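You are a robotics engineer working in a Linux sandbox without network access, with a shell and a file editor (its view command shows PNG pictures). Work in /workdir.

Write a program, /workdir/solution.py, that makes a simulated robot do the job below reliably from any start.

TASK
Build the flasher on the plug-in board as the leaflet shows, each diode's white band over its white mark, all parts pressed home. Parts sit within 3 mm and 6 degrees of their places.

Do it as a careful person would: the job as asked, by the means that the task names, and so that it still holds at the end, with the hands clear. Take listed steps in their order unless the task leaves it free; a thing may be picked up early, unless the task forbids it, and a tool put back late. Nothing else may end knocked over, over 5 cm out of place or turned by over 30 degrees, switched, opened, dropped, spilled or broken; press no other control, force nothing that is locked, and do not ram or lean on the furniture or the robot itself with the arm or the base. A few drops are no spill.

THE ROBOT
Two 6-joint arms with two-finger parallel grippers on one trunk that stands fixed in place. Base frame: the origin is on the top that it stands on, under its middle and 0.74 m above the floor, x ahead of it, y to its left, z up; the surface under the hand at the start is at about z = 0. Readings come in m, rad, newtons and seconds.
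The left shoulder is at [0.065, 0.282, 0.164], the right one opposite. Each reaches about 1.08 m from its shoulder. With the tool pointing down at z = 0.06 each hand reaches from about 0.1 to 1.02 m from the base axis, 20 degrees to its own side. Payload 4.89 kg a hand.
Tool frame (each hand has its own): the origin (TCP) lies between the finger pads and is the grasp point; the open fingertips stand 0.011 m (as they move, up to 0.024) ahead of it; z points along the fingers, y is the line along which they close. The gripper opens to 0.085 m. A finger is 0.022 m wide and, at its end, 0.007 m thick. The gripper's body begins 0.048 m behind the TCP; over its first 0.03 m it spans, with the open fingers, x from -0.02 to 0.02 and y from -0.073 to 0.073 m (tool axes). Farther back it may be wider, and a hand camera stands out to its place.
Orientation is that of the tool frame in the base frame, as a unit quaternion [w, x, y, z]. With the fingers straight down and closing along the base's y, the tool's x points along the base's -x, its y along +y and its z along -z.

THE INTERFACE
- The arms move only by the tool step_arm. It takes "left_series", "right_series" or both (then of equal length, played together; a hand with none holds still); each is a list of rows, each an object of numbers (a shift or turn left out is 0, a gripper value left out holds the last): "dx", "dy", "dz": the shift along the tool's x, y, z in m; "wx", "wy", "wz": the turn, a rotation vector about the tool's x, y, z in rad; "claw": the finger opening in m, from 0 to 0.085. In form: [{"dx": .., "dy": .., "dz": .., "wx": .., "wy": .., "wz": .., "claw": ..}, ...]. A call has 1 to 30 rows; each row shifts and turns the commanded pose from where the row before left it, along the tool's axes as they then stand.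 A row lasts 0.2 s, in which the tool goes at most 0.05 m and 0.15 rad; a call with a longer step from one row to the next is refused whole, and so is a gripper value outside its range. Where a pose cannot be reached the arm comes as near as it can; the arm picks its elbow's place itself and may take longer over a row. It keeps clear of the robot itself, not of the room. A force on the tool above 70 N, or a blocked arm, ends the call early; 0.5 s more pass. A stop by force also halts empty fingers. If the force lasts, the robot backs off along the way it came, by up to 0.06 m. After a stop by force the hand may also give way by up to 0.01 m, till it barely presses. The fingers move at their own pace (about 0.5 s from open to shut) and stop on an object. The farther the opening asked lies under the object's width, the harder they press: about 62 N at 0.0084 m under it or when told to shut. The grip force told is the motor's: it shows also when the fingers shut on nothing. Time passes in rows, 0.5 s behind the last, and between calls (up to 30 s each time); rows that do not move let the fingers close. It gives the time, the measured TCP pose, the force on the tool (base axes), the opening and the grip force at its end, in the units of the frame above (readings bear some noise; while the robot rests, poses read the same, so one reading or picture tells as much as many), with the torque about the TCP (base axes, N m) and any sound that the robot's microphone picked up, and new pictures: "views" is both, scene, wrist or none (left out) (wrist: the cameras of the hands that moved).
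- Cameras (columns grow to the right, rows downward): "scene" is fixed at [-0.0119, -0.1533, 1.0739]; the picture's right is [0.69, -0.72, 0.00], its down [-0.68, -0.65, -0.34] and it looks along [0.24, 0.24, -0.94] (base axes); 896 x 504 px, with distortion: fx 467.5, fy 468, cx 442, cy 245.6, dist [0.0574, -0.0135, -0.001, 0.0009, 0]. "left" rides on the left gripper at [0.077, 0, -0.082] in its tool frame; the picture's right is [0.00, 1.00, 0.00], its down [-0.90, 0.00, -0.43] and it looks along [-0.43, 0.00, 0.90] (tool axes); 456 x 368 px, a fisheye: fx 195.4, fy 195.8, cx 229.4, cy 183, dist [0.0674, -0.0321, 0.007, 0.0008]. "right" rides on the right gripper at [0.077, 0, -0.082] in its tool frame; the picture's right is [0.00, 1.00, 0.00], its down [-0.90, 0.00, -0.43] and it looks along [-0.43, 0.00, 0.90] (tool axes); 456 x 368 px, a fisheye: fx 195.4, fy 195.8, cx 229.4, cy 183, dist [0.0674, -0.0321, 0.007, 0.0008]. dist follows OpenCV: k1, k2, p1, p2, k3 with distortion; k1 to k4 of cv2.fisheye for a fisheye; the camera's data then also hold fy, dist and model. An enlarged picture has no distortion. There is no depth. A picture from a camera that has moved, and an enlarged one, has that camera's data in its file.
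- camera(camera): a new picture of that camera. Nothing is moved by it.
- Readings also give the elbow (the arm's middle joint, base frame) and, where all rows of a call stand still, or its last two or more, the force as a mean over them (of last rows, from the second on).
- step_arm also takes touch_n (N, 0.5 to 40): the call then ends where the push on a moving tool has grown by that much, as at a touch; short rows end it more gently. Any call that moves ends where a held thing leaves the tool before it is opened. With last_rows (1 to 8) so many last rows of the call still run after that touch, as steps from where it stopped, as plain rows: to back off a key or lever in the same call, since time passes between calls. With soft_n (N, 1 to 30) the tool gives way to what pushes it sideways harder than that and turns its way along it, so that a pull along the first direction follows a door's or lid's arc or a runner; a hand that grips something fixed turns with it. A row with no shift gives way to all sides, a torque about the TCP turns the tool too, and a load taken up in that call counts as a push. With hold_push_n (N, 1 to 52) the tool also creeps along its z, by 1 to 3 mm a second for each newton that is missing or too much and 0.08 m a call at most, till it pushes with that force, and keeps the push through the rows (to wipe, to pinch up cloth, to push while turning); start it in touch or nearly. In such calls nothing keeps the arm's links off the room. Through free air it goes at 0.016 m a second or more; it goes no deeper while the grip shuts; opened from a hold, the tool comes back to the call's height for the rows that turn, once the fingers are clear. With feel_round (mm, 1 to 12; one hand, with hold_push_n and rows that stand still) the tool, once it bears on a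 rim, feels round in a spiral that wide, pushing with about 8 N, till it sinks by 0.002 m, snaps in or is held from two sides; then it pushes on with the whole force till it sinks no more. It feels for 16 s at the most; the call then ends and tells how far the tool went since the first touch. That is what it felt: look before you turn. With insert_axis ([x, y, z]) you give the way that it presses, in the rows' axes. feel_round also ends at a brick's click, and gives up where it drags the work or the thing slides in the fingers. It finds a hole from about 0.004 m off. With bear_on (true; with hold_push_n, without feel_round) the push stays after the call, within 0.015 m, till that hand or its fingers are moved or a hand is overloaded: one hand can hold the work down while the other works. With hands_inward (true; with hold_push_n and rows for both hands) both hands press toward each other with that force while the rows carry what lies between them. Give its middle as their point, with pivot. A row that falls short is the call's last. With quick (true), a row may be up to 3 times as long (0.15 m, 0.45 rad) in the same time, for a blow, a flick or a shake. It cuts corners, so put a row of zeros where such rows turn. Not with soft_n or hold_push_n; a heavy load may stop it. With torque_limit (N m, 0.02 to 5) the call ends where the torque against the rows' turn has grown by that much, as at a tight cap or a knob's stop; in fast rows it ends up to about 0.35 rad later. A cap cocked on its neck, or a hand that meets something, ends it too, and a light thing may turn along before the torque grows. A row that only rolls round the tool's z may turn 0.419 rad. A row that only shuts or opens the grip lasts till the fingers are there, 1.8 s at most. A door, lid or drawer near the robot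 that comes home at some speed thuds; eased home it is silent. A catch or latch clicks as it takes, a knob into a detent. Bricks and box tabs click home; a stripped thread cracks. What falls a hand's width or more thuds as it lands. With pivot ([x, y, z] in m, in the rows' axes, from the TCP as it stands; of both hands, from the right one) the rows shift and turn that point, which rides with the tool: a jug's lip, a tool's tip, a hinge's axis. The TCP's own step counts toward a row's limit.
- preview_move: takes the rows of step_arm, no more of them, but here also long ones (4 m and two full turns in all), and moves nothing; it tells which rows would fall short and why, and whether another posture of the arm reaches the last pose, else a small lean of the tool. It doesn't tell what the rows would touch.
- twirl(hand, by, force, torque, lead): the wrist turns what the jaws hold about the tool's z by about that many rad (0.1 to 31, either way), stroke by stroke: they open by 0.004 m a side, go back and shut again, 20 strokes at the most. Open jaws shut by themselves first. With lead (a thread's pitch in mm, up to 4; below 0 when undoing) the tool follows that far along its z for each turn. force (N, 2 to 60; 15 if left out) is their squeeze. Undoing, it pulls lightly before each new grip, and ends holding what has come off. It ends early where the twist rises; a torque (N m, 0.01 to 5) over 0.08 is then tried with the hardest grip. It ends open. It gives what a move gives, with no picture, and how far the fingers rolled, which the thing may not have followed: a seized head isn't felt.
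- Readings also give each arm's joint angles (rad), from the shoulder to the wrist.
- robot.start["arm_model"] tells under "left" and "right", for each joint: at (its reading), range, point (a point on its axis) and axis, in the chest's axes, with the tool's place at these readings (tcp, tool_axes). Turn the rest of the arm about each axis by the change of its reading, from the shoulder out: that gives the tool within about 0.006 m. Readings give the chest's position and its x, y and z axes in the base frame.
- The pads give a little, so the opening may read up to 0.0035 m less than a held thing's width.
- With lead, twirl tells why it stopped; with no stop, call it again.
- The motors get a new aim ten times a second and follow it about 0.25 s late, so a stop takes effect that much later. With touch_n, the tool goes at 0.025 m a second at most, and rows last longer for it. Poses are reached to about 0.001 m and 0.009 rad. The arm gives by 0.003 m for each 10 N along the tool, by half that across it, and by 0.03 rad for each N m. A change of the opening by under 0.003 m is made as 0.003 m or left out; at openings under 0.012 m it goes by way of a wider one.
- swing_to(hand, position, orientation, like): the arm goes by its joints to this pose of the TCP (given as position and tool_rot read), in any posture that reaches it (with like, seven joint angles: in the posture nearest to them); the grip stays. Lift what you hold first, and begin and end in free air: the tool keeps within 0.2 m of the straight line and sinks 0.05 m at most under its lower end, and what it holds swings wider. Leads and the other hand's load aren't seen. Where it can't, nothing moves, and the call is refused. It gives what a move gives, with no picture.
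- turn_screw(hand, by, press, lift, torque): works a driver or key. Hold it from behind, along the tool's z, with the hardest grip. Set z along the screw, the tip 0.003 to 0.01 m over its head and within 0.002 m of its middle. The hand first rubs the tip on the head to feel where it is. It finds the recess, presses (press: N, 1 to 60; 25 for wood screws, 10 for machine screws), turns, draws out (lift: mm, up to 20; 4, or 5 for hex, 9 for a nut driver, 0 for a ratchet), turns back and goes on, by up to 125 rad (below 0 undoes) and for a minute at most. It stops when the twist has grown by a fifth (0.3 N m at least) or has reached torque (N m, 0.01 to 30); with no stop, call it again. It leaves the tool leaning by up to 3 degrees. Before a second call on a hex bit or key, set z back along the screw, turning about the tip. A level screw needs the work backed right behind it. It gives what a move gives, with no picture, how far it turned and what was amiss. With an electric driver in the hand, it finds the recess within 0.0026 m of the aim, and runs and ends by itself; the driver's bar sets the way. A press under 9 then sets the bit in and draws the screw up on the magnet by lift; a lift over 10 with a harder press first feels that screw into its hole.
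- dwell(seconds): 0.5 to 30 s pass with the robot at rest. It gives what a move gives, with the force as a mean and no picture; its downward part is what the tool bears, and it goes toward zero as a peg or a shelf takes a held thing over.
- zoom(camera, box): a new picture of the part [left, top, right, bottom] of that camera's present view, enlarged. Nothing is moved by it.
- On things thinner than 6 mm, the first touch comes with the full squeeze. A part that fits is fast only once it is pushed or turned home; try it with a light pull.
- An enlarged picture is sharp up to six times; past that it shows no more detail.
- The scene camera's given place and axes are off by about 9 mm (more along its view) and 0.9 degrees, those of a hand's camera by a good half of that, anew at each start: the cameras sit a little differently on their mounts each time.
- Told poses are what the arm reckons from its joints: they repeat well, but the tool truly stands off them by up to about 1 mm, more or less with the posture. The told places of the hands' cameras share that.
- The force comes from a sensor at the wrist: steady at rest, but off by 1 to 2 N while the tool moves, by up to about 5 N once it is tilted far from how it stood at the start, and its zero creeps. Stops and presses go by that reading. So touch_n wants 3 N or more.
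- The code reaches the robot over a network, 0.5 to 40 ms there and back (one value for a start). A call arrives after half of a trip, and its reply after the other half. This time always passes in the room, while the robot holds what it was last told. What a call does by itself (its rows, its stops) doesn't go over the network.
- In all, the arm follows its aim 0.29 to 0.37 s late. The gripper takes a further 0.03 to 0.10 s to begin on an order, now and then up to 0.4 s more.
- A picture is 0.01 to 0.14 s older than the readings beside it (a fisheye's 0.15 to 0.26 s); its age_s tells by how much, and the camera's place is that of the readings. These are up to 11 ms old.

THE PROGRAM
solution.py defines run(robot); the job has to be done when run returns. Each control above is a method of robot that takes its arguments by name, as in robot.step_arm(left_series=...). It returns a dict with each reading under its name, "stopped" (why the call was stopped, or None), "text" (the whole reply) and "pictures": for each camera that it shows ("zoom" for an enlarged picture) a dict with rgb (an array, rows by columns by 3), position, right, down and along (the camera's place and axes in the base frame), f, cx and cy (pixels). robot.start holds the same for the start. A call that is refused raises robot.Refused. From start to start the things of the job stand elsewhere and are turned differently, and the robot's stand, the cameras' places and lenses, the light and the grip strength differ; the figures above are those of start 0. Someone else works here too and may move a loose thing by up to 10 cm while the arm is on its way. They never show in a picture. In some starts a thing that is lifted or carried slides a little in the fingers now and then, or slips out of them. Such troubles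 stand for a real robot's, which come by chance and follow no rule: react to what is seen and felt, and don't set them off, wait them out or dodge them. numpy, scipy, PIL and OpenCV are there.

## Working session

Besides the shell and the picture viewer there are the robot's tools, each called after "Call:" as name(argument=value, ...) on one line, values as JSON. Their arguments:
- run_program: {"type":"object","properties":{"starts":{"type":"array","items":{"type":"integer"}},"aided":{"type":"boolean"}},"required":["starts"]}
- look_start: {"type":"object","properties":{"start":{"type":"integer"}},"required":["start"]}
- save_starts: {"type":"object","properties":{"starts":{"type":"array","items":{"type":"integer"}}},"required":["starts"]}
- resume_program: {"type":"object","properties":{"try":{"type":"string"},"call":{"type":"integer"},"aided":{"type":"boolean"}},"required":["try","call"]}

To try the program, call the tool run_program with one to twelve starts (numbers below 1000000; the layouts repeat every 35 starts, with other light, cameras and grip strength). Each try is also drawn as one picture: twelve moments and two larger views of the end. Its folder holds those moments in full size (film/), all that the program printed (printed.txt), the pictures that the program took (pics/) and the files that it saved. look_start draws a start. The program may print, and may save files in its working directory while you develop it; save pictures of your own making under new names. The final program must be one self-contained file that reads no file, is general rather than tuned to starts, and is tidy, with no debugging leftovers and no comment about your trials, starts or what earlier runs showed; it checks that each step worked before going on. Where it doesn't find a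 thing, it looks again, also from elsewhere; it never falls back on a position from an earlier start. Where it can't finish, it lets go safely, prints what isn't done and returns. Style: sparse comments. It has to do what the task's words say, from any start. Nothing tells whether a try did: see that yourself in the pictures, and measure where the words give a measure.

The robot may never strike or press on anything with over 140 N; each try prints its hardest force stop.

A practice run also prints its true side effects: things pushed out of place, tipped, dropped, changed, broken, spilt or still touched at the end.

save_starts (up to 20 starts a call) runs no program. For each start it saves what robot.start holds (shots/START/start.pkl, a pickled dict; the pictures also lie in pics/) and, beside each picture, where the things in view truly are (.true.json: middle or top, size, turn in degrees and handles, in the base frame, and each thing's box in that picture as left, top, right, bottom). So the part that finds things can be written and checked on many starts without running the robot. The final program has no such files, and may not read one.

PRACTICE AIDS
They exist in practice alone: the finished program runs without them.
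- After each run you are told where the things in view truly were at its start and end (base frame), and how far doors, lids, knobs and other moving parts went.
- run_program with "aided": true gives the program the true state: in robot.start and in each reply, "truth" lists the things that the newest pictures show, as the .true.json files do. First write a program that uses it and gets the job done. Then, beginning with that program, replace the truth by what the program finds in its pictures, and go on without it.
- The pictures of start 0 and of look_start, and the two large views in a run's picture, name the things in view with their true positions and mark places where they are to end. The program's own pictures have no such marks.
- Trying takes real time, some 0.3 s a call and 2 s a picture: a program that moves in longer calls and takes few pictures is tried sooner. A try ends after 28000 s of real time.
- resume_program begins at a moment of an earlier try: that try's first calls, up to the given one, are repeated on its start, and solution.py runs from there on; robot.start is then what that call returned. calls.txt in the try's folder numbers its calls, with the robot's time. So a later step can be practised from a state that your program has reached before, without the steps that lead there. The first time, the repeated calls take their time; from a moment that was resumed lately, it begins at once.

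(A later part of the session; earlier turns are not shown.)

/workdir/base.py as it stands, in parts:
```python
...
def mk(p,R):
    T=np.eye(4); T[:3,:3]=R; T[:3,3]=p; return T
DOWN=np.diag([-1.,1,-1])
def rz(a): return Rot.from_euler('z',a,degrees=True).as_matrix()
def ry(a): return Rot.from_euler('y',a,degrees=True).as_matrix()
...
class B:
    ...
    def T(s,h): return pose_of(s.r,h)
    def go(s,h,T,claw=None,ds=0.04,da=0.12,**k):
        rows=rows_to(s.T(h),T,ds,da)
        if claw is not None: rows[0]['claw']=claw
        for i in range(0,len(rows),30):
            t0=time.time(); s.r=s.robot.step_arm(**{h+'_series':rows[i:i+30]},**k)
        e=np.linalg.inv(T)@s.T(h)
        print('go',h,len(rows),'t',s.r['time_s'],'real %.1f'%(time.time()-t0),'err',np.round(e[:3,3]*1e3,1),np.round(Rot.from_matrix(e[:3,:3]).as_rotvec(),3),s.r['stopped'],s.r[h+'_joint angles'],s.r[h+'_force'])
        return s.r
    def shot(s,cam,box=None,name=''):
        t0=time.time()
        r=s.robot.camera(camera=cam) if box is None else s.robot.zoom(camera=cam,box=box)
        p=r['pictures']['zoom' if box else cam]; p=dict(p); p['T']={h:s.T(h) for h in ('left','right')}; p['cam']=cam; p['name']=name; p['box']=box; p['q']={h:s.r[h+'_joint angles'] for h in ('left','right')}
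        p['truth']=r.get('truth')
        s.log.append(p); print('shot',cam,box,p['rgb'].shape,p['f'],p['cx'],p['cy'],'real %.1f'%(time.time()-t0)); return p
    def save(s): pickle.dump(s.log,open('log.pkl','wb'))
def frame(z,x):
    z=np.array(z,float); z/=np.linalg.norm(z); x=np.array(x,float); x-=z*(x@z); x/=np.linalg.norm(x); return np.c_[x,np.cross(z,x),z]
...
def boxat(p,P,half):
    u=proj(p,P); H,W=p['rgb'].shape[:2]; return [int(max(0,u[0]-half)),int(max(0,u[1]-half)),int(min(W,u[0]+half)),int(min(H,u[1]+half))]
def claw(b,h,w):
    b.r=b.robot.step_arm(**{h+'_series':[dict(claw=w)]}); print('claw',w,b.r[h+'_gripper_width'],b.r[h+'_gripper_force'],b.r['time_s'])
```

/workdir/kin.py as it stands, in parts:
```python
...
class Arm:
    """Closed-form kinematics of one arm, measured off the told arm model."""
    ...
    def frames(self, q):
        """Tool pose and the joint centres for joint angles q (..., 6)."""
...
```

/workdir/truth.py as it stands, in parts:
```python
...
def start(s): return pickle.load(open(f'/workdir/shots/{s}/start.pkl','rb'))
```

View /workdir/v/a.png

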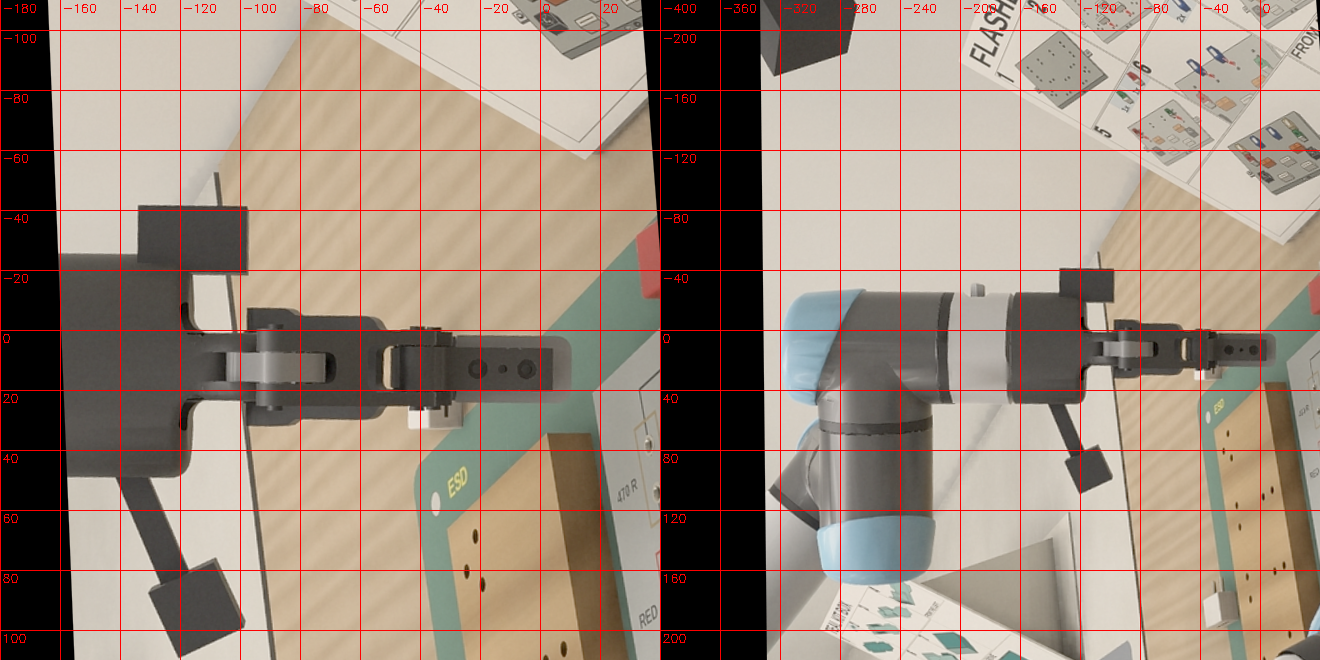

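View /workdir/v/b.png

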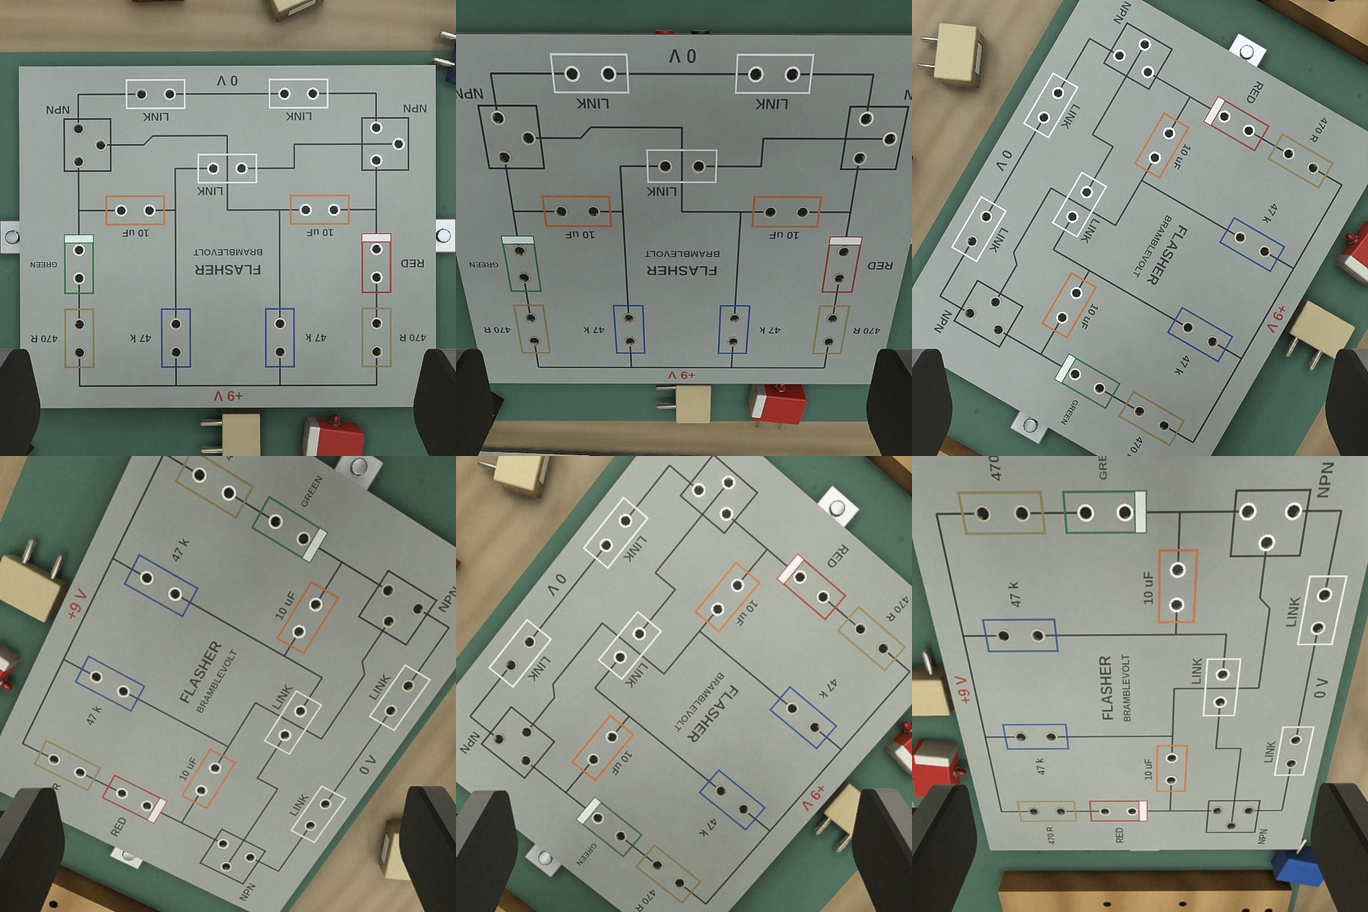

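```bash
cd /workdir
cat > ba.py <<'E'
import pickle,cv2,numpy as np,sys
from scipy.optimize import least_squares
from scipy.spatial.transform import Rotation as Rot
from scipy import ndimage as ni
np.set_printoptions(suppress=True,precision=2,linewidth=150)
L=[p for p in pickle.load(open('runs/007_start21/log.pkl','rb')) if p['name']=='board']
H=[]
for x,y in ((68,100),(68,-100),(68,35),(68,-35),(18,100),(18,-100)): H+=[(x-9.5,y),(x+9.5,y)]
for x,y in ((-18,62),(-18,-62),(-46,0),(-96,48),(-96,-48)): H+=[(x,y-9.5),(x,y+9.5)]
for y in (100,-100): H+=[(-62-11,y),(-62+11,y),(-62,y+15)]
H=np.c_[np.array(H)*1e-3,np.zeros(len(H))]
def cam(p,e):
    R=np.c_[p['right'],p['down'],p['along']]; return p['position']+R@e[:3],R@Rot.from_rotvec(e[3:]).as_matrix()
def pr(p,e,P):
    o,R=cam(p,e); c=(P-o)@R; return c[...,:2]/c[...,2:]*p['f']+[p['cx'],p['cy']]
def detect(p,e,P,s):
    g=cv2.cvtColor(p['rgb'],cv2.COLOR_RGB2GRAY).astype(np.float32); out=[]
    a=np.arange(-s-6,s+6.01,0.25)*1e-3; X,Y=np.meshgrid(a,a,indexing='ij')
    t=np.arange(-5,5.01,.25); r=np.hypot(*np.meshgrid(t,t)); K=-np.gradient(np.exp(-((np.linspace(0,8,801)-3.0)/.5)**2))[(r*100).astype(int)].astype(np.float32); K-=K.mean()
    for i,c in enumerate(P):
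        u=pr(p,e,c+np.stack([X,Y,0*X],-1)).astype(np.float32); uc=pr(p,e,c)
        if uc.min()<12 or uc.max()>444: continue
        im=cv2.remap(g,u[...,0],u[...,1],cv2.INTER_CUBIC,borderMode=cv2.BORDER_REPLICATE)
        m=cv2.matchTemplate(np.log(im.clip(5)+20),K,cv2.TM_CCOEFF_NORMED); j=np.unravel_index(m.argmax(),m.shape)
        if m.max()<0.3 or min(j)==0 or max(j)==len(m)-1: continue
        d=[0.5*(v[0]-v[2])/(v[0]-2*v[1]+v[2]) for v in (m[j[0]-1:j[0]+2,j[1]],m[j[0],j[1]-1:j[1]+2])]
        q=c+np.r_[(np.array(j)+d-(len(m)-1)/2)*0.25e-3,0]; out.append((i,pr(p,e,q)))
    return out
E={'left':np.zeros(6),'right':np.zeros(6)}; P=H+[0.33,-0.01,0.02]
for s in (8,4,2):
    O=[detect(p,E[p['cam']],P,s) for p in L]
    def res(x):
        E={'left':x[:6],'right':x[6:12]}; P=np.c_[x[13:].reshape(-1,2),np.full(len(H),x[12])]
        return np.concatenate([(pr(p,E[p['cam']],P[[i for i,_ in o]])-[u for _,u in o]).ravel() for p,o in zip(L,O)])
    r=least_squares(res,np.r_[E['left'],E['right'],P[0,2],P[:,:2].ravel()],loss='soft_l1',f_scale=0.5,x_scale=1e-3); x=r.x
    E={'left':x[:6],'right':x[6:12]}; P=np.c_[x[13:].reshape(-1,2),np.full(len(H),x[12])]
    print(s,[len(o) for o in O],np.median(np.abs(r.fun)),x[:13]*1e3)
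c=(P-H).mean(0); print(c*1e3); print(((P-c-H)*1e3)[:,:2].T)
for p,o in zip(L,O):
    idx=[i for i,_ in o]; U=np.array([u for _,u in o])
    d=pr(p,E[p['cam']],P[idx])-U
    r=least_squares(lambda e:(pr(p,e,P[idx])-U).ravel(),E[p['cam']],x_scale=1e-3)
    print(p['cam'],d.mean(0),d.std(0),r.fun.std(),(r.x-E[p['cam']])*1e3)
E
python3 ba.py
```

```text
8 [24, 24, 20, 17, 28, 16, 28, 26, 28, 28, 28, 28] 0.16340515107387432 [ 0.92 -2.93 12.34  6.12  0.09 -8.97 -1.21 -3.58  0.69 -2.57  1.11 -2.52 21.85]
4 [28, 28, 28, 28, 28, 21, 28, 24, 28, 28, 28, 28] 0.15639149957732457 [ 0.96 -2.59 12.69  7.26  0.12 -4.44 -1.11 -3.19  0.89 -1.52  0.84  2.14 22.15]
2 [28, 28, 28, 28, 28, 21, 28, 23, 28, 28, 28, 28] 0.15860266187330296 [ 0.94 -2.62 12.72  7.18  0.19 -4.51 -1.09 -3.21  0.91 -1.59  0.78  2.03 22.14]
[330.17 -10.89  22.14]
[[-0.49 -0.54  0.4   0.38 -0.2  -0.24  0.13  0.1  -0.45 -0.47  0.41  0.37 -0.22 -0.3   0.29  0.22  0.06 -0.02 -0.07 -0.13  0.33  0.27 -0.36 -0.39
  -0.44  0.49  0.45  0.42]
 [ 0.21  0.3   0.33  0.4   0.28  0.36  0.32  0.4  -0.03  0.08  0.15  0.2  -0.07 -0.09  0.05  0.01 -0.12 -0.15 -0.36 -0.39 -0.26 -0.3  -0.35 -0.25
  -0.32 -0.17 -0.09 -0.13]]
left [0.03 0.05] [0.12 0.08] 0.04907874054837452 [-0.75  0.6  -0.2   1.71  2.29  0.14]
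left [-0.23 -0.13] [0.17 0.16] 0.04586102095714609 [-1.44  0.38  0.01  1.56  4.32  1.  ]
left [-0.03  0.11] [0.08 0.07] 0.04558133302001714 [-0.61  0.68 -0.05  1.79  1.8   0.26]
left [0.26 0.13] [0.13 0.13] 0.059178557949481375 [-0.92  0.58 -0.    1.69  3.61  0.12]
left [-0.39 -0.15] [0.12 0.09] 0.0549485939570443 [-1.12  0.29 -0.08  1.3   2.96  0.28]
left [ 0.52 -0.02] [0.16 0.1 ] 0.0566512509633849 [-0.72  0.21  0.06  0.92  3.79  0.35]
right [ 0.04 -0.1 ] [0.14 0.15] 0.05960377171125216 [ 1.29  0.95  0.17  3.03 -3.64 -0.94]
right [ 0.11 -0.41] [0.1  0.12] 0.05230224038942692 [ 0.43  0.77  0.14  3.52 -1.17 -0.19]
right [0.18 0.14] [0.09 0.09] 0.05728253917901616 [ 0.84  0.49  0.08  1.12 -2.09 -0.4 ]
right [0.02 0.33] [0.11 0.06] 0.055061569687347066 [ 0.77  0.1   0.07 -0.32 -2.42 -0.2 ]
right [-0.08 -0.31] [0.12 0.17] 0.05543821013708303 [ 1.19  0.9  -0.03  3.59 -4.01 -0.96]
right [-0.23  0.21] [0.12 0.14] 0.05413049666769042 [ 0.01  0.17 -0.16  0.18 -0.55  0.91]
```

```bash
cd /workdir; cat > ba2.py <<'E'
exec(open('ba.py').read().split('c=(P-H)')[0])
from kin import Arm; from truth import start
from base import mk
S=start(21); A={h:Arm(S,h) for h in ('left','right')}
def X(e): return mk(e[:3],Rot.from_rotvec(e[3:]).as_matrix())
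for mode in ('none','joint','base'):
    def res(x,show=False):
        B=X(x[:6]); P=H@B[:3,:3].T+B[:3,3]; out=[]
        for p,o in zip(L,O):
            h=p['cam']; k=0 if h=='left' else 1; e=x[6+6*k:12+6*k]; dq=x[18+6*k:24+6*k]
            C=mk(p['position'],np.c_[p['right'],p['down'],p['along']]); u,_,v=np.linalg.svd(C[:3,:3]); C[:3,:3]=u@v
            q=np.array(p['q'][h])[[0,1,3,4,5,6]]
            if mode=='joint': C=A[h].frames(q+dq)[0]@np.linalg.inv(A[h].frames(q)[0])@C
            if mode=='base': C=X(dq)@C
            C=C@X(e); c=(P[[i for i,_ in o]]-C[:3,3])@C[:3,:3]
            d=c[:,:2]/c[:,2:]*p['f']+[p['cx'],p['cy']]-[u for _,u in o]; out.append(d.ravel())
            if show: print(np.round(d.mean(0),2),end=' ')
        return np.concatenate(out+[x[18:]/0.003*0.1,x[3:5]*1e4])
    r=least_squares(res,np.r_[0.33,-0.01,0.022,np.zeros(27)],x_scale=1e-3); res(r.x,True)
    print('\n',mode,r.fun.std(),'\n',(r.x*1e3).reshape(-1,6))
E
python3 ba2.py
```

```text
8 [24, 24, 20, 17, 28, 16, 28, 26, 28, 28, 28, 28] 0.16340515107387432 [ 0.92 -2.93 12.34  6.12  0.09 -8.97 -1.21 -3.58  0.69 -2.57  1.11 -2.52 21.85]
4 [28, 28, 28, 28, 28, 21, 28, 24, 28, 28, 28, 28] 0.15639149957732457 [ 0.96 -2.59 12.69  7.26  0.12 -4.44 -1.11 -3.19  0.89 -1.52  0.84  2.14 22.15]
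2 [28, 28, 28, 28, 28, 21, 28, 23, 28, 28, 28, 28] 0.15860266187330296 [ 0.94 -2.62 12.72  7.18  0.19 -4.51 -1.09 -3.21  0.91 -1.59  0.78  2.03 22.14]
[0.03 0.06] [-0.26 -0.13] [-0.04  0.11] [0.27 0.13] [-0.39 -0.15] [ 0.5  -0.02] [ 0.04 -0.1 ] [ 0.07 -0.42] [0.19 0.17] [0.03 0.36] [-0.1  -0.32] [-0.21  0.24] 
 none 0.24701273044015878 
 [[330.16 -10.84  22.16  -0.    -0.     3.21]
 [  0.97  -2.52  12.46   7.5    0.14  -3.58]
 [ -1.03  -3.1    0.64  -1.23   0.59   2.98]
 [  0.     0.     0.     0.     0.     0.  ]
 [  0.     0.     0.     0.     0.     0.  ]]
[ 0.05 -0.  ] [0.02 0.05] [-0.02  0.05] [-0.1   0.05] [-0.03 -0.08] [ 0.12 -0.07] [ 0.01 -0.03] [0.02 0.08] [0.04 0.1 ] [ 0.15 -0.04] [-0.06 -0.08] [-0.15  0.01] 
 joint 0.10554176579409638 
 [[330.16 -10.75  23.1   -0.    -0.     0.7 ]
 [  0.33  -2.52  11.86   7.27   2.75  -2.23]
 [ -0.43  -2.85   0.17  -0.88  -1.82   4.14]
 [ -0.2    1.85  -3.39  -3.45  -0.3   -1.82]
 [ -0.5    0.22  -1.39  -1.76  -1.33   0.2 ]]
[ 0.2  -0.02] [-0.08 -0.06] [-0.12 -0.1 ] [-0.09  0.17] [-0.13  0.04] [ 0.29 -0.05] [-0.05  0.03] [ 0.01 -0.15] [ 0.05 -0.03] [0.19 0.02] [ 0.06 -0.  ] [-0.24  0.1 ] 
 base 0.14162961642570498 
 [[330.19 -10.85  21.93  -0.    -0.     3.19]
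 [  0.78  -2.27  12.09   8.42   0.92   1.94]
 [ -1.03  -2.84   0.34  -0.63   0.19  -2.66]
 [  0.08  -1.94  -0.26   0.81   0.84   5.32]
 [ -0.08   1.94   0.26   0.92   2.46  -5.32]]
```

```bash
cd /workdir
cat base.py > solution.py; cat >> solution.py <<'E'
def run(robot):
    import io,contextlib
    f=open('log.txt','w')
    with contextlib.redirect_stdout(f): main(robot)
def main(robot):
    b=B(robot)
    def snap(h,P,half,name):
        p=b.shot(h,name='fish'); b.shot(h,boxat(p,P,half),name=name)
    def look(h,yaw,tilt,dist,C,half,name):
        R=rz(yaw)@ry(tilt)@DOWN
        al=R@np.array([-0.43,0,0.903]); T=mk(C-al*dist-R@np.array([0.077,0,-0.082]),R)
        b.go(h,T); b.r=robot.dwell(seconds=0.5); snap(h,C,half,name)
    C=np.array([0.28,-0.01,0.02])
    b.go('left',mk([0.40,0.4,0.33],DOWN))
    for h,s in (('right',-1),('left',1)):
        for yaw,tilt,dist in ((0,25,0.33),(0,0,0.3),(-60*s,25,0.33),(-120*s,10,0.3),(50*s,20,0.3)):
            look(h,yaw,tilt,dist,C,85,'board')
        if h=='right': b.go(h,mk([0.35,0.35*s,0.3],DOWN))
    d=np.array([np.cos(np.radians(54)),np.sin(np.radians(54)),0]); c=np.array([0.423,0.116,0.009])-0.008*d
    R=frame([0,0,-1],d)
    b.go('left',mk([0.35,0.1,0.2],DOWN)); b.go('left',mk([0.35,0.1,0.2],rz(-90)@DOWN))
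    b.go('left',mk(c+[0,0,0.08],R),claw=0.06); snap('left',c,45,'part')
    b.go('left',mk([c[0],c[1],0.0245],R),touch_n=6)
    claw(b,'left',0.0); print(b.r['text'])
    b.go('left',mk(c+[0,0,0.08],R)); snap('left',c+[0,0,0.0645],55,'inA')
    P=np.array([0.28,0,0.15]); RA=frame([0,-1,-1],[0,1,-1]); RB=frame([0,1,-1],[-1,0,0])
    b.go('left',mk(P-RA[:,2]*0.0155,RA))
    b.go('right',mk(P-RB[:,2]*0.08,RB),claw=0.03); snap('left',P,55,'inA'); snap('right',P,45,'inA')
    b.go('right',mk(P-RB[:,2]*0.0178,RB),touch_n=6)
    claw(b,'right',0.0); print(b.r['text'])
    claw(b,'left',0.055); print(b.r['left_force'],b.r['right_force'])
    b.go('left',mk(P-RA[:,2]*0.06,RA)); snap('left',P,45,'inB'); snap('right',P,55,'inB')
    b.go('left',mk([0.35,0.3,0.25],DOWN))
    S=C+[-0.018,-0.062,0.002]; R=frame([0,0,-1],[0,-1,0]); zh=0.022+0.016+0.0125+0.0178
    b.go('right',mk([S[0],S[1],zh+0.04],R)); b.go('right',mk([S[0],S[1],zh+0.004],R)); snap('right',S+[0,0,0.02],60,'hover')
    for ax in (0,1):
        for o in (-2.4,-1.8,-1.2,-0.6,0,0.6,1.2,1.8,2.4):
            p=np.array([S[0],S[1],zh+0.004]); p[ax]+=o*1e-3
            b.go('right',mk(p,R)); b.go('right',mk(p,R)); b.go('right',mk(p-[0,0,0.010],R),touch_n=5,ds=0.002)
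            print('TRY',ax,o,np.round((np.array(b.r['right_position'])-[S[0],S[1],zh])*1e3,1),b.r['right_force'],b.r['stopped'])
            q=b.T('right'); q[2,3]=p[2]; b.go('right',q)
    b.save()
E
```

```text
(no output)
```

Call:
run_program(starts=[28])

```text
start 28: the program ran to its end; ended at 159 s after 143 calls; force stops 0; side effects: none; picture: runs/008_start28/film.png
truly, at the start (base frame, m): white link plug middle [0.138, 0.172, 0.009], turned 91.0 degrees; beige resistor middle [0.446, 0.257, 0.009], turned 79.0 degrees; red diode middle [0.17, 0.361, 0.009], turned -16.0 degrees; orange capacitor middle [0.423, 0.116, 0.009], turned -36.0 degrees; blue resistor middle [0.317, 0.158, 0.009], turned -64.0 degrees; white link plug middle [0.343, 0.342, 0.009], turned -13.0 degrees; black transistor middle [0.048, 0.086, 0.015], turned -81.0 degrees; orange capacitor middle [0.309, -0.175, 0.01], turned -100.0 degrees; blue resistor middle [0.051, -0.266, 0.009], turned -48.0 degrees; green diode middle [0.113, -0.141, 0.009], turned 65.0 degrees; white link plug middle [0.238, -0.358, 0.009], turned 2.0 degrees; beige resistor middle [0.437, -0.012, 0.009], turned -9.0 degrees; black transistor middle [0.044, -0.143, 0.015], turned 105.0 degrees; flasher leaflet middle [0.581, -0.024, 0.133], turned -88.0 degrees; parts holder middle [0.28, 0.24, 0.01], turned -90.0 degrees; parts holder middle [0.28, -0.26, 0.01], turned -90.0 degrees
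truly, at the end (base frame, m): white link plug middle [0.138, 0.172, 0.009], turned 91.0 degrees; beige resistor middle [0.446, 0.257, 0.009], turned 79.0 degrees; red diode middle [0.17, 0.361, 0.009], turned -16.0 degrees; orange capacitor middle [0.422, 0.117, 0.009], turned -35.0 degrees; blue resistor middle [0.317, 0.158, 0.009], turned -64.0 degrees; white link plug middle [0.343, 0.342, 0.009], turned -13.0 degrees; black transistor middle [0.048, 0.086, 0.015], turned -81.0 degrees; orange capacitor middle [0.309, -0.175, 0.01], turned -100.0 degrees; blue resistor middle [0.051, -0.266, 0.009], turned -48.0 degrees; green diode middle [0.113, -0.141, 0.009], turned 65.0 degrees; white link plug middle [0.238, -0.358, 0.009], turned 2.0 degrees; beige resistor middle [0.437, -0.012, 0.009], turned -9.0 degrees; black transistor middle [0.044, -0.143, 0.015], turned 105.0 degrees; parts holder middle [0.28, -0.26, 0.01], turned -90.0 degrees; parts holder middle [0.28, 0.24, 0.01], turned -90.0 degrees; flasher leaflet middle [0.581, -0.024, 0.133], turned -88.0 degrees
```

```bash
cd /workdir; cat > sh.py <<'E'
import pickle,cv2,numpy as np,glob,sys
R=sorted(glob.glob('runs/*'))[-1]
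L=[p for p in pickle.load(open(R+'/log.pkl','rb')) if p['name'] not in ('fish','board')]
ims=[]
for p in L:
    im=cv2.resize(p['rgb'][:,:,::-1],(400,400),interpolation=cv2.INTER_AREA); cv2.putText(im,p['name']+' '+p['cam'],(3,14),0,.5,(0,0,255)); ims.append(im)
while len(ims)%4: ims.append(ims[0]*0)
cv2.imwrite('v/a.png',np.vstack([np.hstack(ims[i:i+4]) for i in range(0,len(ims),4)]))
E
python3 sh.py; R=$(ls -d runs/*|tail -1); grep -E "TRY|claw|_force|^\[" $R/log.txt
```

```text
claw 0.0 0.0 41.3 57.4
left_force: [-1.2, 0.0, 5.4]
left_gripper_force: 41.3
right_force: [-0.3, -0.5, 0.3]
right_gripper_force: 0.1
claw 0.0 0.0 39.5 67.3
left_force: [0.4, -1.4, 0.4]
left_gripper_force: 37.1
right_force: [1.9, 0.2, -1.6]
right_gripper_force: 39.5
claw 0.055 0.0553 0.1 68.6
[0.4, -1.4, 1.3] [1.8, 0.7, -2.6]
TRY 0 -2.4 [-2.2  0.1 -5.4] [-0.8, -1.0, 0.5] None
TRY 0 -1.8 [-1.3  0.1 -5.3] [0.2, -1.1, 0.9] None
TRY 0 -1.2 [-1.3  0.7 -6.1] [-0.5, -1.2, 0.9] None
TRY 0 -0.6 [-1.2 -0.5 -6.7] [-0.9, -0.4, 0.6] None
TRY 0 0 [ 0.3 -1.  -6. ] [-1.0, -0.9, 0.4] None
TRY 0 0.6 [ 1.   0.1 -6.9] [-0.1, -0.4, 0.7] None
TRY 0 1.2 [ 0.8  0.  -6. ] [-0.3, -0.6, 0.6] None
TRY 0 1.8 [ 1.1  0.2 -5.4] [-0.2, -0.8, 0.5] None
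TRY 0 2.4 [ 2.7  0.  -6.3] [-0.4, -1.2, 0.0] None
TRY 1 -2.4 [ 0.2 -1.8 -6.2] [-0.1, -0.9, 0.4] None
TRY 1 -1.8 [ 0.2 -2.  -6.2] [-0.5, -0.8, -0.2] None
TRY 1 -1.2 [-0.4 -0.7 -6.6] [-0.1, -0.9, 0.3] None
TRY 1 -0.6 [-0.4 -0.7 -6.8] [-1.0, -0.8, 0.1] None
TRY 1 0 [-0.3  0.2 -5.7] [-0.2, -1.5, 0.6] None
TRY 1 0.6 [-0.3  0.9 -5.9] [-0.8, -0.6, 0.0] None
TRY 1 1.2 [ 0.8  1.7 -6.3] [0.2, -1.4, 0.3] None
TRY 1 1.8 [-0.1  1.8 -5.6] [0.3, -1.1, 0.5] None
TRY 1 2.4 [ 0.   2.7 -6.5] [0.1, -0.8, -0.2] None
```

View /workdir/v/a.png

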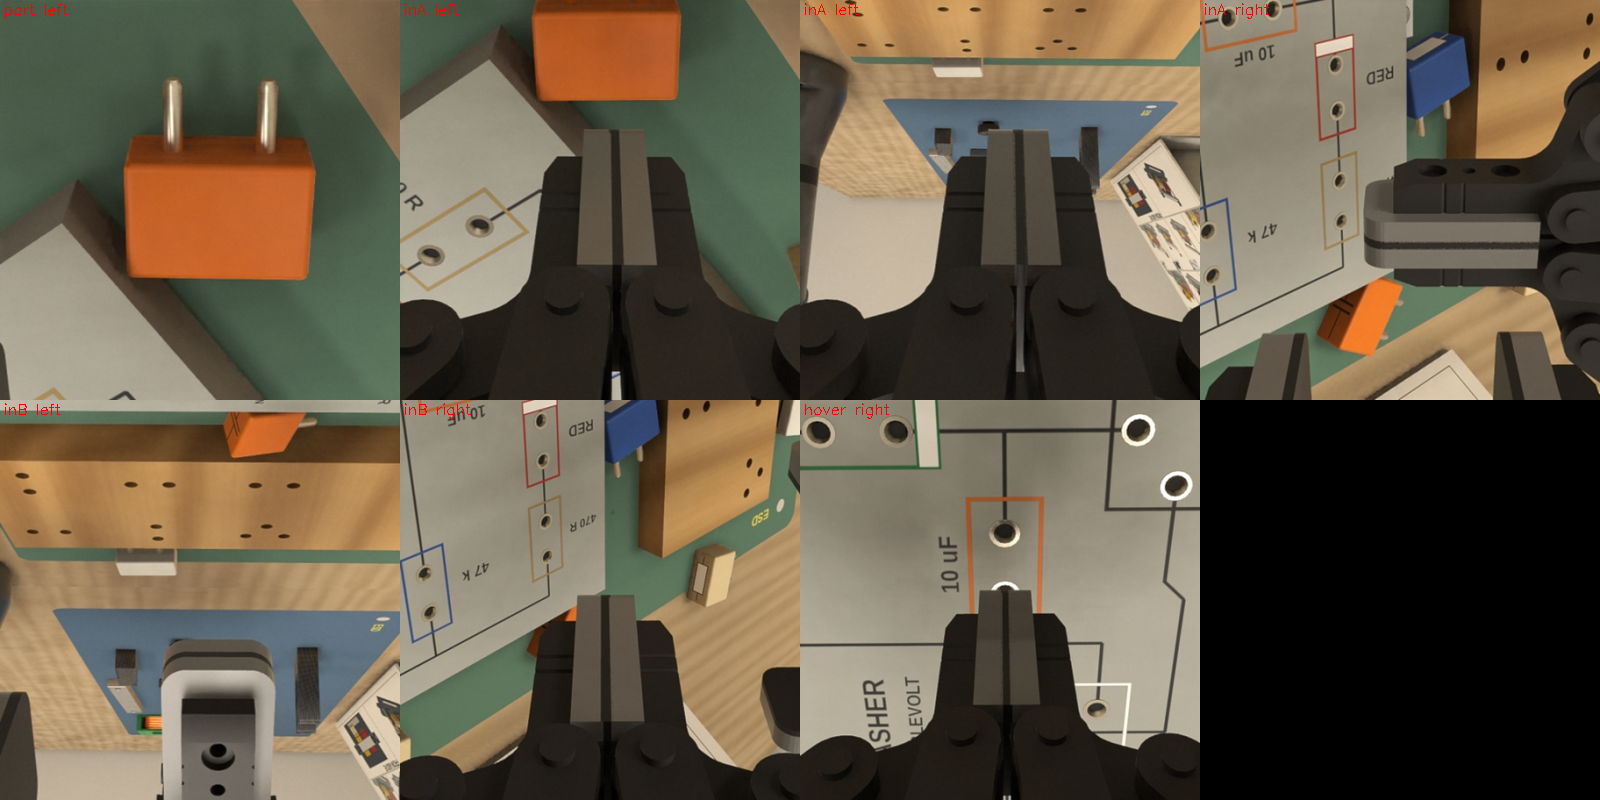

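```bash
cd /workdir; python3 - <<'E'
s=open('solution.py').read()
s=s.replace("54)","77)").replace("[0.423,0.116,0.009]","[0.343,0.342,0.009]").replace("b.go('left',mk([0.35,0.1,0.2],DOWN)); b.go('left',mk([0.35,0.1,0.2],rz(-90)@DOWN))","b.go('left',mk([0.38,0.3,0.2],rz(-90)@DOWN))").replace("[-0.018,-0.062,0.002]","[-0.046,0,0.002]")
a=s.index("    for h,s in (('right',-1),('left',1)):"); e=s.index("    d=np.array([np.cos")
s=s[:a]+"    b.go('right',mk([0.35,-0.35,0.3],DOWN))\n"+s[e:]
s=s.replace("    for ax in (0,1):","""    def st(**k):
        p0=b.T('right'); b.r=robot.step_arm(right_series=[k]); e=np.linalg.inv(p0)@b.T('right'); print('STEP',k,np.round(e[:3,3]*1e3,1),np.round(Rot.from_matrix(e[:3,:3]).as_rotvec()*1e3))
    st(dz=-0.01)
    for k in range(3): st(dx=0.0)
    b.r=robot.dwell(seconds=1); st(dx=0.0)
    for d in (0.0002,0.0002,0.0002,0.0005,0.0005,-0.0005,-0.0005,0.001,-0.001,0.002,-0.002): st(dx=d)
    for d in (0.0002,0.0002,0.0005,0.0005,-0.0005,-0.0005,0.002,-0.002): st(dy=d)
    for ax in (0,1):""")
open('solution.py','w').write(s)
E
```

```text
(no output)
```

Call:
run_program(starts=[28])

```text
start 28: the program ran to its end; ended at 138 s after 127 calls; force stops 0; side effects: fl link1 is still touched; picture: runs/009_start28/film.png
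truly, at the start (base frame, m): white link plug middle [0.138, 0.172, 0.009], turned 91.0 degrees; beige resistor middle [0.446, 0.257, 0.009], turned 79.0 degrees; red diode middle [0.17, 0.361, 0.009], turned -16.0 degrees; orange capacitor middle [0.423, 0.116, 0.009], turned -36.0 degrees; blue resistor middle [0.317, 0.158, 0.009], turned -64.0 degrees; white link plug middle [0.343, 0.342, 0.009], turned -13.0 degrees; black transistor middle [0.048, 0.086, 0.015], turned -81.0 degrees; orange capacitor middle [0.309, -0.175, 0.01], turned -100.0 degrees; blue resistor middle [0.051, -0.266, 0.009], turned -48.0 degrees; green diode middle [0.113, -0.141, 0.009], turned 65.0 degrees; white link plug middle [0.238, -0.358, 0.009], turned 2.0 degrees; beige resistor middle [0.437, -0.012, 0.009], turned -9.0 degrees; black transistor middle [0.044, -0.143, 0.015], turned 105.0 degrees; flasher leaflet middle [0.581, -0.024, 0.133], turned -88.0 degrees; parts holder middle [0.28, 0.24, 0.01], turned -90.0 degrees; parts holder middle [0.28, -0.26, 0.01], turned -90.0 degrees
truly, at the end (base frame, m): white link plug middle [0.138, 0.172, 0.009], turned 91.0 degrees; beige resistor middle [0.446, 0.257, 0.009], turned 79.0 degrees; red diode middle [0.17, 0.361, 0.009], turned -16.0 degrees; orange capacitor middle [0.423, 0.116, 0.009], turned -36.0 degrees; blue resistor middle [0.317, 0.158, 0.009], turned -64.0 degrees; white link plug middle [0.234, -0.008, 0.048], turned 90.0 degrees; black transistor middle [0.048, 0.086, 0.015], turned -81.0 degrees; orange capacitor middle [0.309, -0.175, 0.01], turned -100.0 degrees; blue resistor middle [0.051, -0.266, 0.009], turned -48.0 degrees; green diode middle [0.113, -0.141, 0.009], turned 65.0 degrees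; white link plug middle [0.238, -0.358, 0.009], turned 2.0 degrees; beige resistor middle [0.437, -0.012, 0.009], turned -9.0 degrees; black transistor middle [0.044, -0.143, 0.015], turned 105.0 degrees; parts holder middle [0.28, 0.24, 0.01], turned -90.0 degrees; parts holder middle [0.28, -0.26, 0.01], turned -90.0 degrees; flasher leaflet middle [0.581, -0.024, 0.133], turned -88.0 degrees
```

```bash
cd /workdir; python3 sh.py; R=$(ls -d runs/*|tail -1); grep -E "TRY|claw|t_force|^\[|STEP" $R/log.txt
```

```text
claw 0.0 0.038 50.9 13.4
left_force: [0.3, 0.5, 0.4]
right_force: [0.4, -0.4, 0.0]
claw 0.0 0.018 50.6 23.7
left_force: [0.7, -1.1, -0.4]
right_force: [2.0, 0.4, -0.2]
claw 0.055 0.0555 0.1 25.2
[0.4, -1.0, 1.7] [2.4, 0.2, -2.1]
STEP {'dz': -0.01} [ 0.3  0.1 -9.5] [0. 0. 0.]
STEP {'dx': 0.0} [ 0.  -0.1  0. ] [0. 0. 0.]
STEP {'dx': 0.0} [0. 0. 0.] [0. 0. 0.]
STEP {'dx': 0.0} [0. 0. 0.] [0. 0. 0.]
STEP {'dx': 0.0} [0. 0. 0.] [0. 0. 0.]
STEP {'dx': 0.0002} [0. 0. 0.] [0. 0. 0.]
STEP {'dx': 0.0002} [0. 0. 0.] [0. 0. 0.]
STEP {'dx': 0.0002} [0. 0. 0.] [0. 0. 0.]
STEP {'dx': 0.0005} [ 0.9 -0.1  0.1] [0. 0. 0.]
STEP {'dx': 0.0005} [0.1 0.  0. ] [0. 0. 0.]
STEP {'dx': -0.0005} [0. 0. 0.] [0. 0. 0.]
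STEP {'dx': -0.0005} [-1.1  0.2  0. ] [0. 0. 0.]
STEP {'dx': 0.001} [1.  0.  0.3] [0. 0. 0.]
STEP {'dx': -0.001} [-1. -0.  0.] [0. 0. 0.]
STEP {'dx': 0.002} [ 1.9 -0.1 -0.1] [0. 0. 0.]
STEP {'dx': -0.002} [-1.8  0.2  0.3] [0. 0. 0.]
STEP {'dy': 0.0002} [-0.1 -0.  -0.1] [0. 0. 0.]
STEP {'dy': 0.0002} [-0. -0.  0.] [0. 0. 0.]
STEP {'dy': 0.0005} [-0.   1.   0.2] [0. 0. 0.]
STEP {'dy': 0.0005} [0. 0. 0.] [0. 0. 0.]
STEP {'dy': -0.0005} [0. 0. 0.] [0. 0. 0.]
STEP {'dy': -0.0005} [0. 0. 0.] [0. 0. 0.]
STEP {'dy': 0.002} [-0.1  1.1 -0.4] [0. 0. 0.]
STEP {'dy': -0.002} [ 0.2 -1.8 -0.1] [0. 0. 0.]
TRY 0 -2.4 [-2.5 -0.5 -1.1] [-0.1, 0.0, 1.4] stopped in row 5 (right hand): the force on the tool changed by as much as was asked; the commanded pose now lies on the row's line, as far along as the tool got
TRY 0 -1.8 [-1.  -0.1 -1.8] [0.7, -0.7, 0.3] stopped in row 6 (right hand): the force on the tool changed by as much as was asked; the commanded pose now lies on the row's line, as far along as the tool got
TRY 0 -1.2 [-0.3  0.3 -3.9] [2.7, -0.1, 0.0] stopped in row 5 (right hand): the force on the tool changed by as much as was asked; the commanded pose now lies on the row's line, as far along as the tool got
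TRY 0 -0.6 [-0.6  0.2 -2.5] [1.5, -0.6, 1.1] stopped in row 5 (right hand): the force on the tool changed by as much as was asked; the commanded pose now lies on the row's line, as far along as the tool got
TRY 0 0 [ 0.2  0.1 -5. ] [-1.6, -0.1, 3.8] None
TRY 0 0.6 [ 0.2  0.6 -5. ] [-1.2, -0.9, 3.2] None
TRY 0 1.2 [ 0.4  0.5 -3. ] [-0.7, -0.5, 0.2] stopped in row 6 (right hand): the force on the tool changed by as much as was asked; the commanded pose now lies on the row's line, as far along as the tool got
TRY 0 1.8 [ 0.9  0.3 -1.6] [0.0, -1.0, 0.2] stopped in row 5 (right hand): the force on the tool changed by as much as was asked; the commanded pose now lies on the row's line, as far along as the tool got
TRY 0 2.4 [ 1.9  0.5 -1. ] [-0.5, -0.4, 1.3] stopped in row 6 (right hand): the force on the tool changed by as much as was asked; the commanded pose now lies on the row's line, as far along as the tool got
TRY 1 -2.4 [-0.1 -2.3 -1.1] [-0.6, -0.1, 0.9] stopped in row 5 (right hand): the force on the tool changed by as much as was asked; the commanded pose now lies on the row's line, as far along as the tool got
TRY 1 -1.8 [-0.1 -1.6 -0.9] [0.3, -1.1, 0.9] stopped in row 5 (right hand): the force on the tool changed by as much as was asked; the commanded pose now lies on the row's line, as far along as the tool got
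TRY 1 -1.2 [-0.3 -1.2 -0.9] [0.0, -1.0, 0.7] stopped in row 5 (right hand): the force on the tool changed by as much as was asked; the commanded pose now lies on the row's line, as far along as the tool got
TRY 1 -0.6 [-0.1  0.3 -4.9] [-0.4, 1.6, 3.6] None
TRY 1 0 [ 0.4  0.2 -4.9] [0.2, -0.3, 3.1] None
TRY 1 0.6 [-0.   0.3 -4.8] [0.6, -0.6, 2.5] None
TRY 1 1.2 [ 0.2  1.  -5.5] [-0.5, -0.5, 1.0] stopped in row 6 (right hand): the force on the tool changed by as much as was asked; the commanded pose now lies on the row's line, as far along as the tool got
TRY 1 1.8 [ 0.3  2.7 -1.1] [-0.5, -1.3, 1.2] stopped in row 5 (right hand): the force on the tool changed by as much as was asked; the commanded pose now lies on the row's line, as far along as the tool got
TRY 1 2.4 [-0.3  2.7 -1.2] [0.2, -1.0, 0.7] stopped in row 6 (right hand): the force on the tool changed by as much as was asked; the commanded pose now lies on the row's line, as far along as the tool got
```

View /workdir/v/a.png

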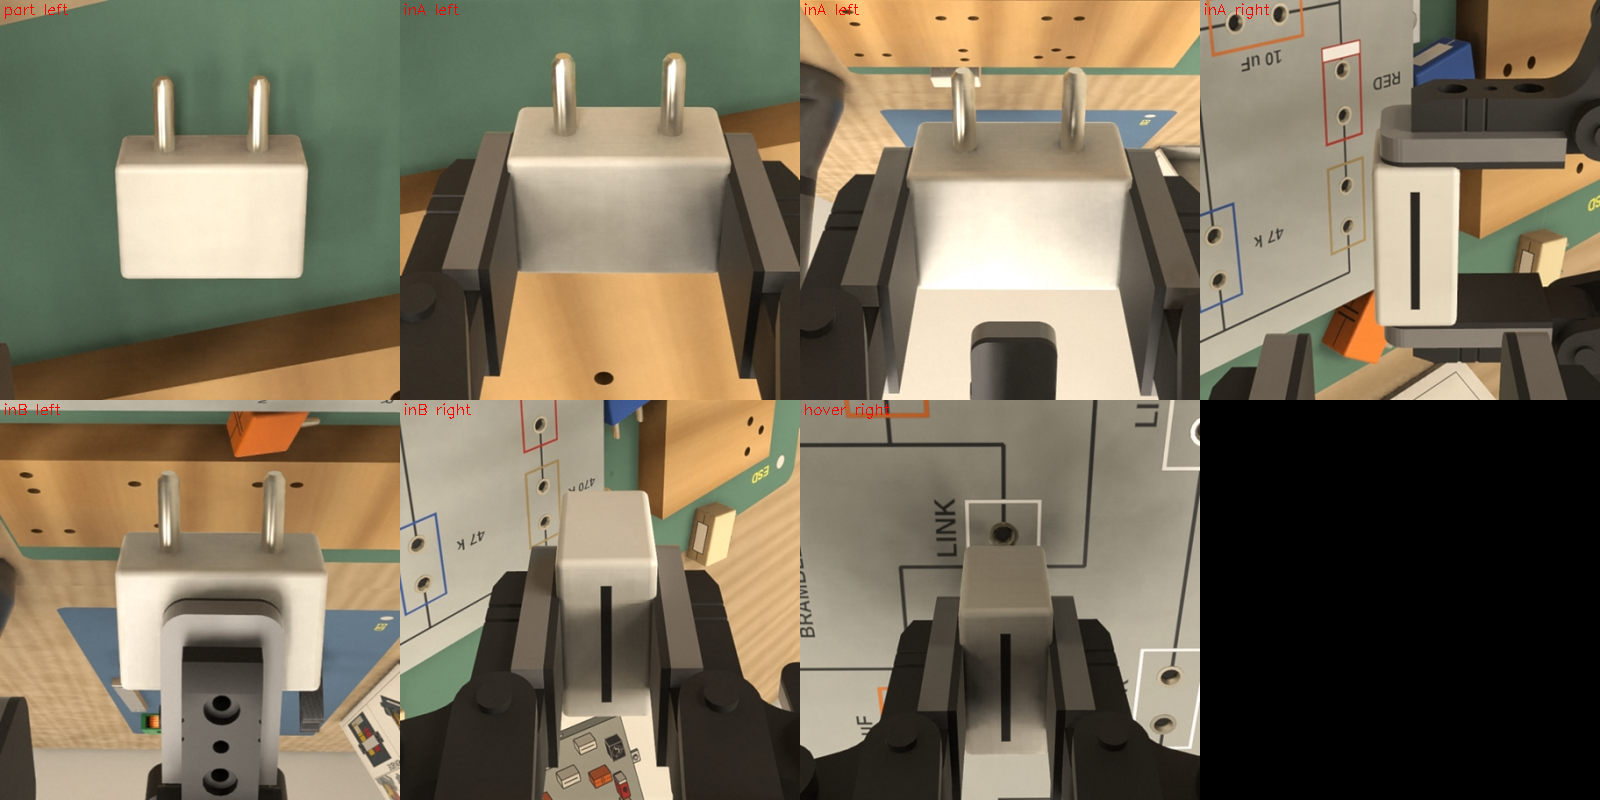

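```bash
cd /workdir
python3 - <<'E'
s=open('solution.py').read()
a=s.index("    def st(**k):")
s=s[:a]+"""    def st(h,tag,rows,**k):
        b.r=robot.step_arm(**{h+'_series':rows},**k); print('STEP',tag,b.r[h+'_position'],b.r[h+'_force'],b.r[h+'_wrist_torque'],b.r[h+'_gripper_width'],(b.r['stopped'] or '')[:40],[l for l in b.r['text'].split(chr(10)) if 'sound' in l or 'click' in l or 'heard' in l])
    st('right','down',[dict(dz=0.002)]*4)
    for k in range(14):
        st('right','dn',[dict(dz=0.002)]); 
        if b.r['right_force'][2]>45: break
    snap('right',S+[0,0,0.01],60,'home')
    st('right','rel',[dict(dz=-0.010)]); claw(b,'right',0.03); st('right','up',[dict(dz=-0.03)]*2); snap('right',S+[0,0,0.01],50,'home')
    # drag the wedged capacitor along the gap
    R=frame([0,0,-1],[-1,0,0])
    b.go('right',mk([0.30,-0.175,0.10],R),claw=0.0); snap('right',[0.305,-0.175,0.01],50,'wedge')
    b.go('right',mk([0.302,-0.175,0.035],R),touch_n=5,ds=0.004); print('POS',b.r['right_position'],b.r['right_force'])
    st('right','drag',[dict(dz=0.002)]+[dict(dx=-0.005)]*5)
    st('right','turn',[dict(wz=0.1)]*3)
    st('right','up',[dict(dz=-0.03)]*2); snap('right',[0.325,-0.175,0.01],50,'wedge')
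    # pole
    for P,R in (([0.22,-0.16,0.12],frame([-0.5,0.6,-0.6],[0,0,1])),([0.2,-0.1,0.3],DOWN)):
        b.go('right',mk([0.3,-0.2,0.25],b.T('right')[:3,:3]))
        b.go('right',mk([0.3,-0.2,0.25],R if R is DOWN else rz(-50)@ry(35)@DOWN)); 
        b.go('right',mk(P,b.T('right')[:3,:3])); snap('right',[0,0,0.08],75,'pole')
    b.go('right',mk([0.36,-0.3,0.3],rz(120)@DOWN)); snap('right',[0.55,-0.15,0.1],110,'leaf')
    # top-to-pins grip on the beige resistor
    d=np.array([np.cos(np.radians(79)),np.sin(np.radians(79)),0]); c=np.array([0.446,0.257,0.009]); R=frame([0,0,-1],[-d[1],d[0],0])
    b.go('left',mk(c+[0,0,0.1],R),claw=0.056); b.go('left',mk([c[0],c[1],0.0245],R),touch_n=6); claw(b,'left',0.0)
    b.go('left',mk(c+[0,0,0.1],R)); snap('left',c+[0,0,0.085],60,'wgrip'); print('POS',b.r['left_gripper_width'])
    b.go('left',mk([0.22,0.18,0.14],rz(50)@ry(35)@DOWN)); snap('left',[0,0,0.08],75,'pole')
    b.save()
"""
open('solution.py','w').write(s)
E
```

```text
(no output)
```

Call:
run_program(starts=[28])

```text
start 28: the program ran to its end; ended at 90 s after 82 calls; force stops 0; side effects: fl load0 is still touched; picture: runs/010_start28/film.png
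truly, at the start (base frame, m): white link plug middle [0.138, 0.172, 0.009], turned 91.0 degrees; beige resistor middle [0.446, 0.257, 0.009], turned 79.0 degrees; red diode middle [0.17, 0.361, 0.009], turned -16.0 degrees; orange capacitor middle [0.423, 0.116, 0.009], turned -36.0 degrees; blue resistor middle [0.317, 0.158, 0.009], turned -64.0 degrees; white link plug middle [0.343, 0.342, 0.009], turned -13.0 degrees; black transistor middle [0.048, 0.086, 0.015], turned -81.0 degrees; orange capacitor middle [0.309, -0.175, 0.01], turned -100.0 degrees; blue resistor middle [0.051, -0.266, 0.009], turned -48.0 degrees; green diode middle [0.113, -0.141, 0.009], turned 65.0 degrees; white link plug middle [0.238, -0.358, 0.009], turned 2.0 degrees; beige resistor middle [0.437, -0.012, 0.009], turned -9.0 degrees; black transistor middle [0.044, -0.143, 0.015], turned 105.0 degrees; flasher leaflet middle [0.581, -0.024, 0.133], turned -88.0 degrees; parts holder middle [0.28, 0.24, 0.01], turned -90.0 degrees; parts holder middle [0.28, -0.26, 0.01], turned -90.0 degrees
truly, at the end (base frame, m): white link plug middle [0.138, 0.172, 0.009], turned 91.0 degrees; beige resistor middle [0.215, 0.172, 0.126], turned 49.0 degrees; red diode middle [0.17, 0.361, 0.009], turned -16.0 degrees; orange capacitor middle [0.423, 0.116, 0.009], turned -36.0 degrees; blue resistor middle [0.317, 0.158, 0.009], turned -64.0 degrees; white link plug middle [0.234, -0.01, 0.028], turned 90.0 degrees; black transistor middle [0.048, 0.086, 0.015], turned -81.0 degrees; orange capacitor middle [0.309, -0.175, 0.01], turned -100.0 degrees; blue resistor middle [0.051, -0.266, 0.009], turned -48.0 degrees; green diode middle [0.113, -0.141, 0.009], turned 65.0 degrees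; white link plug middle [0.238, -0.358, 0.009], turned 2.0 degrees; beige resistor middle [0.437, -0.012, 0.009], turned -9.0 degrees; black transistor middle [0.044, -0.143, 0.015], turned 105.0 degrees; parts holder middle [0.28, 0.24, 0.01], turned -90.0 degrees; parts holder middle [0.28, -0.26, 0.01], turned -90.0 degrees; flasher leaflet middle [0.581, -0.024, 0.133], turned -88.0 degrees
```

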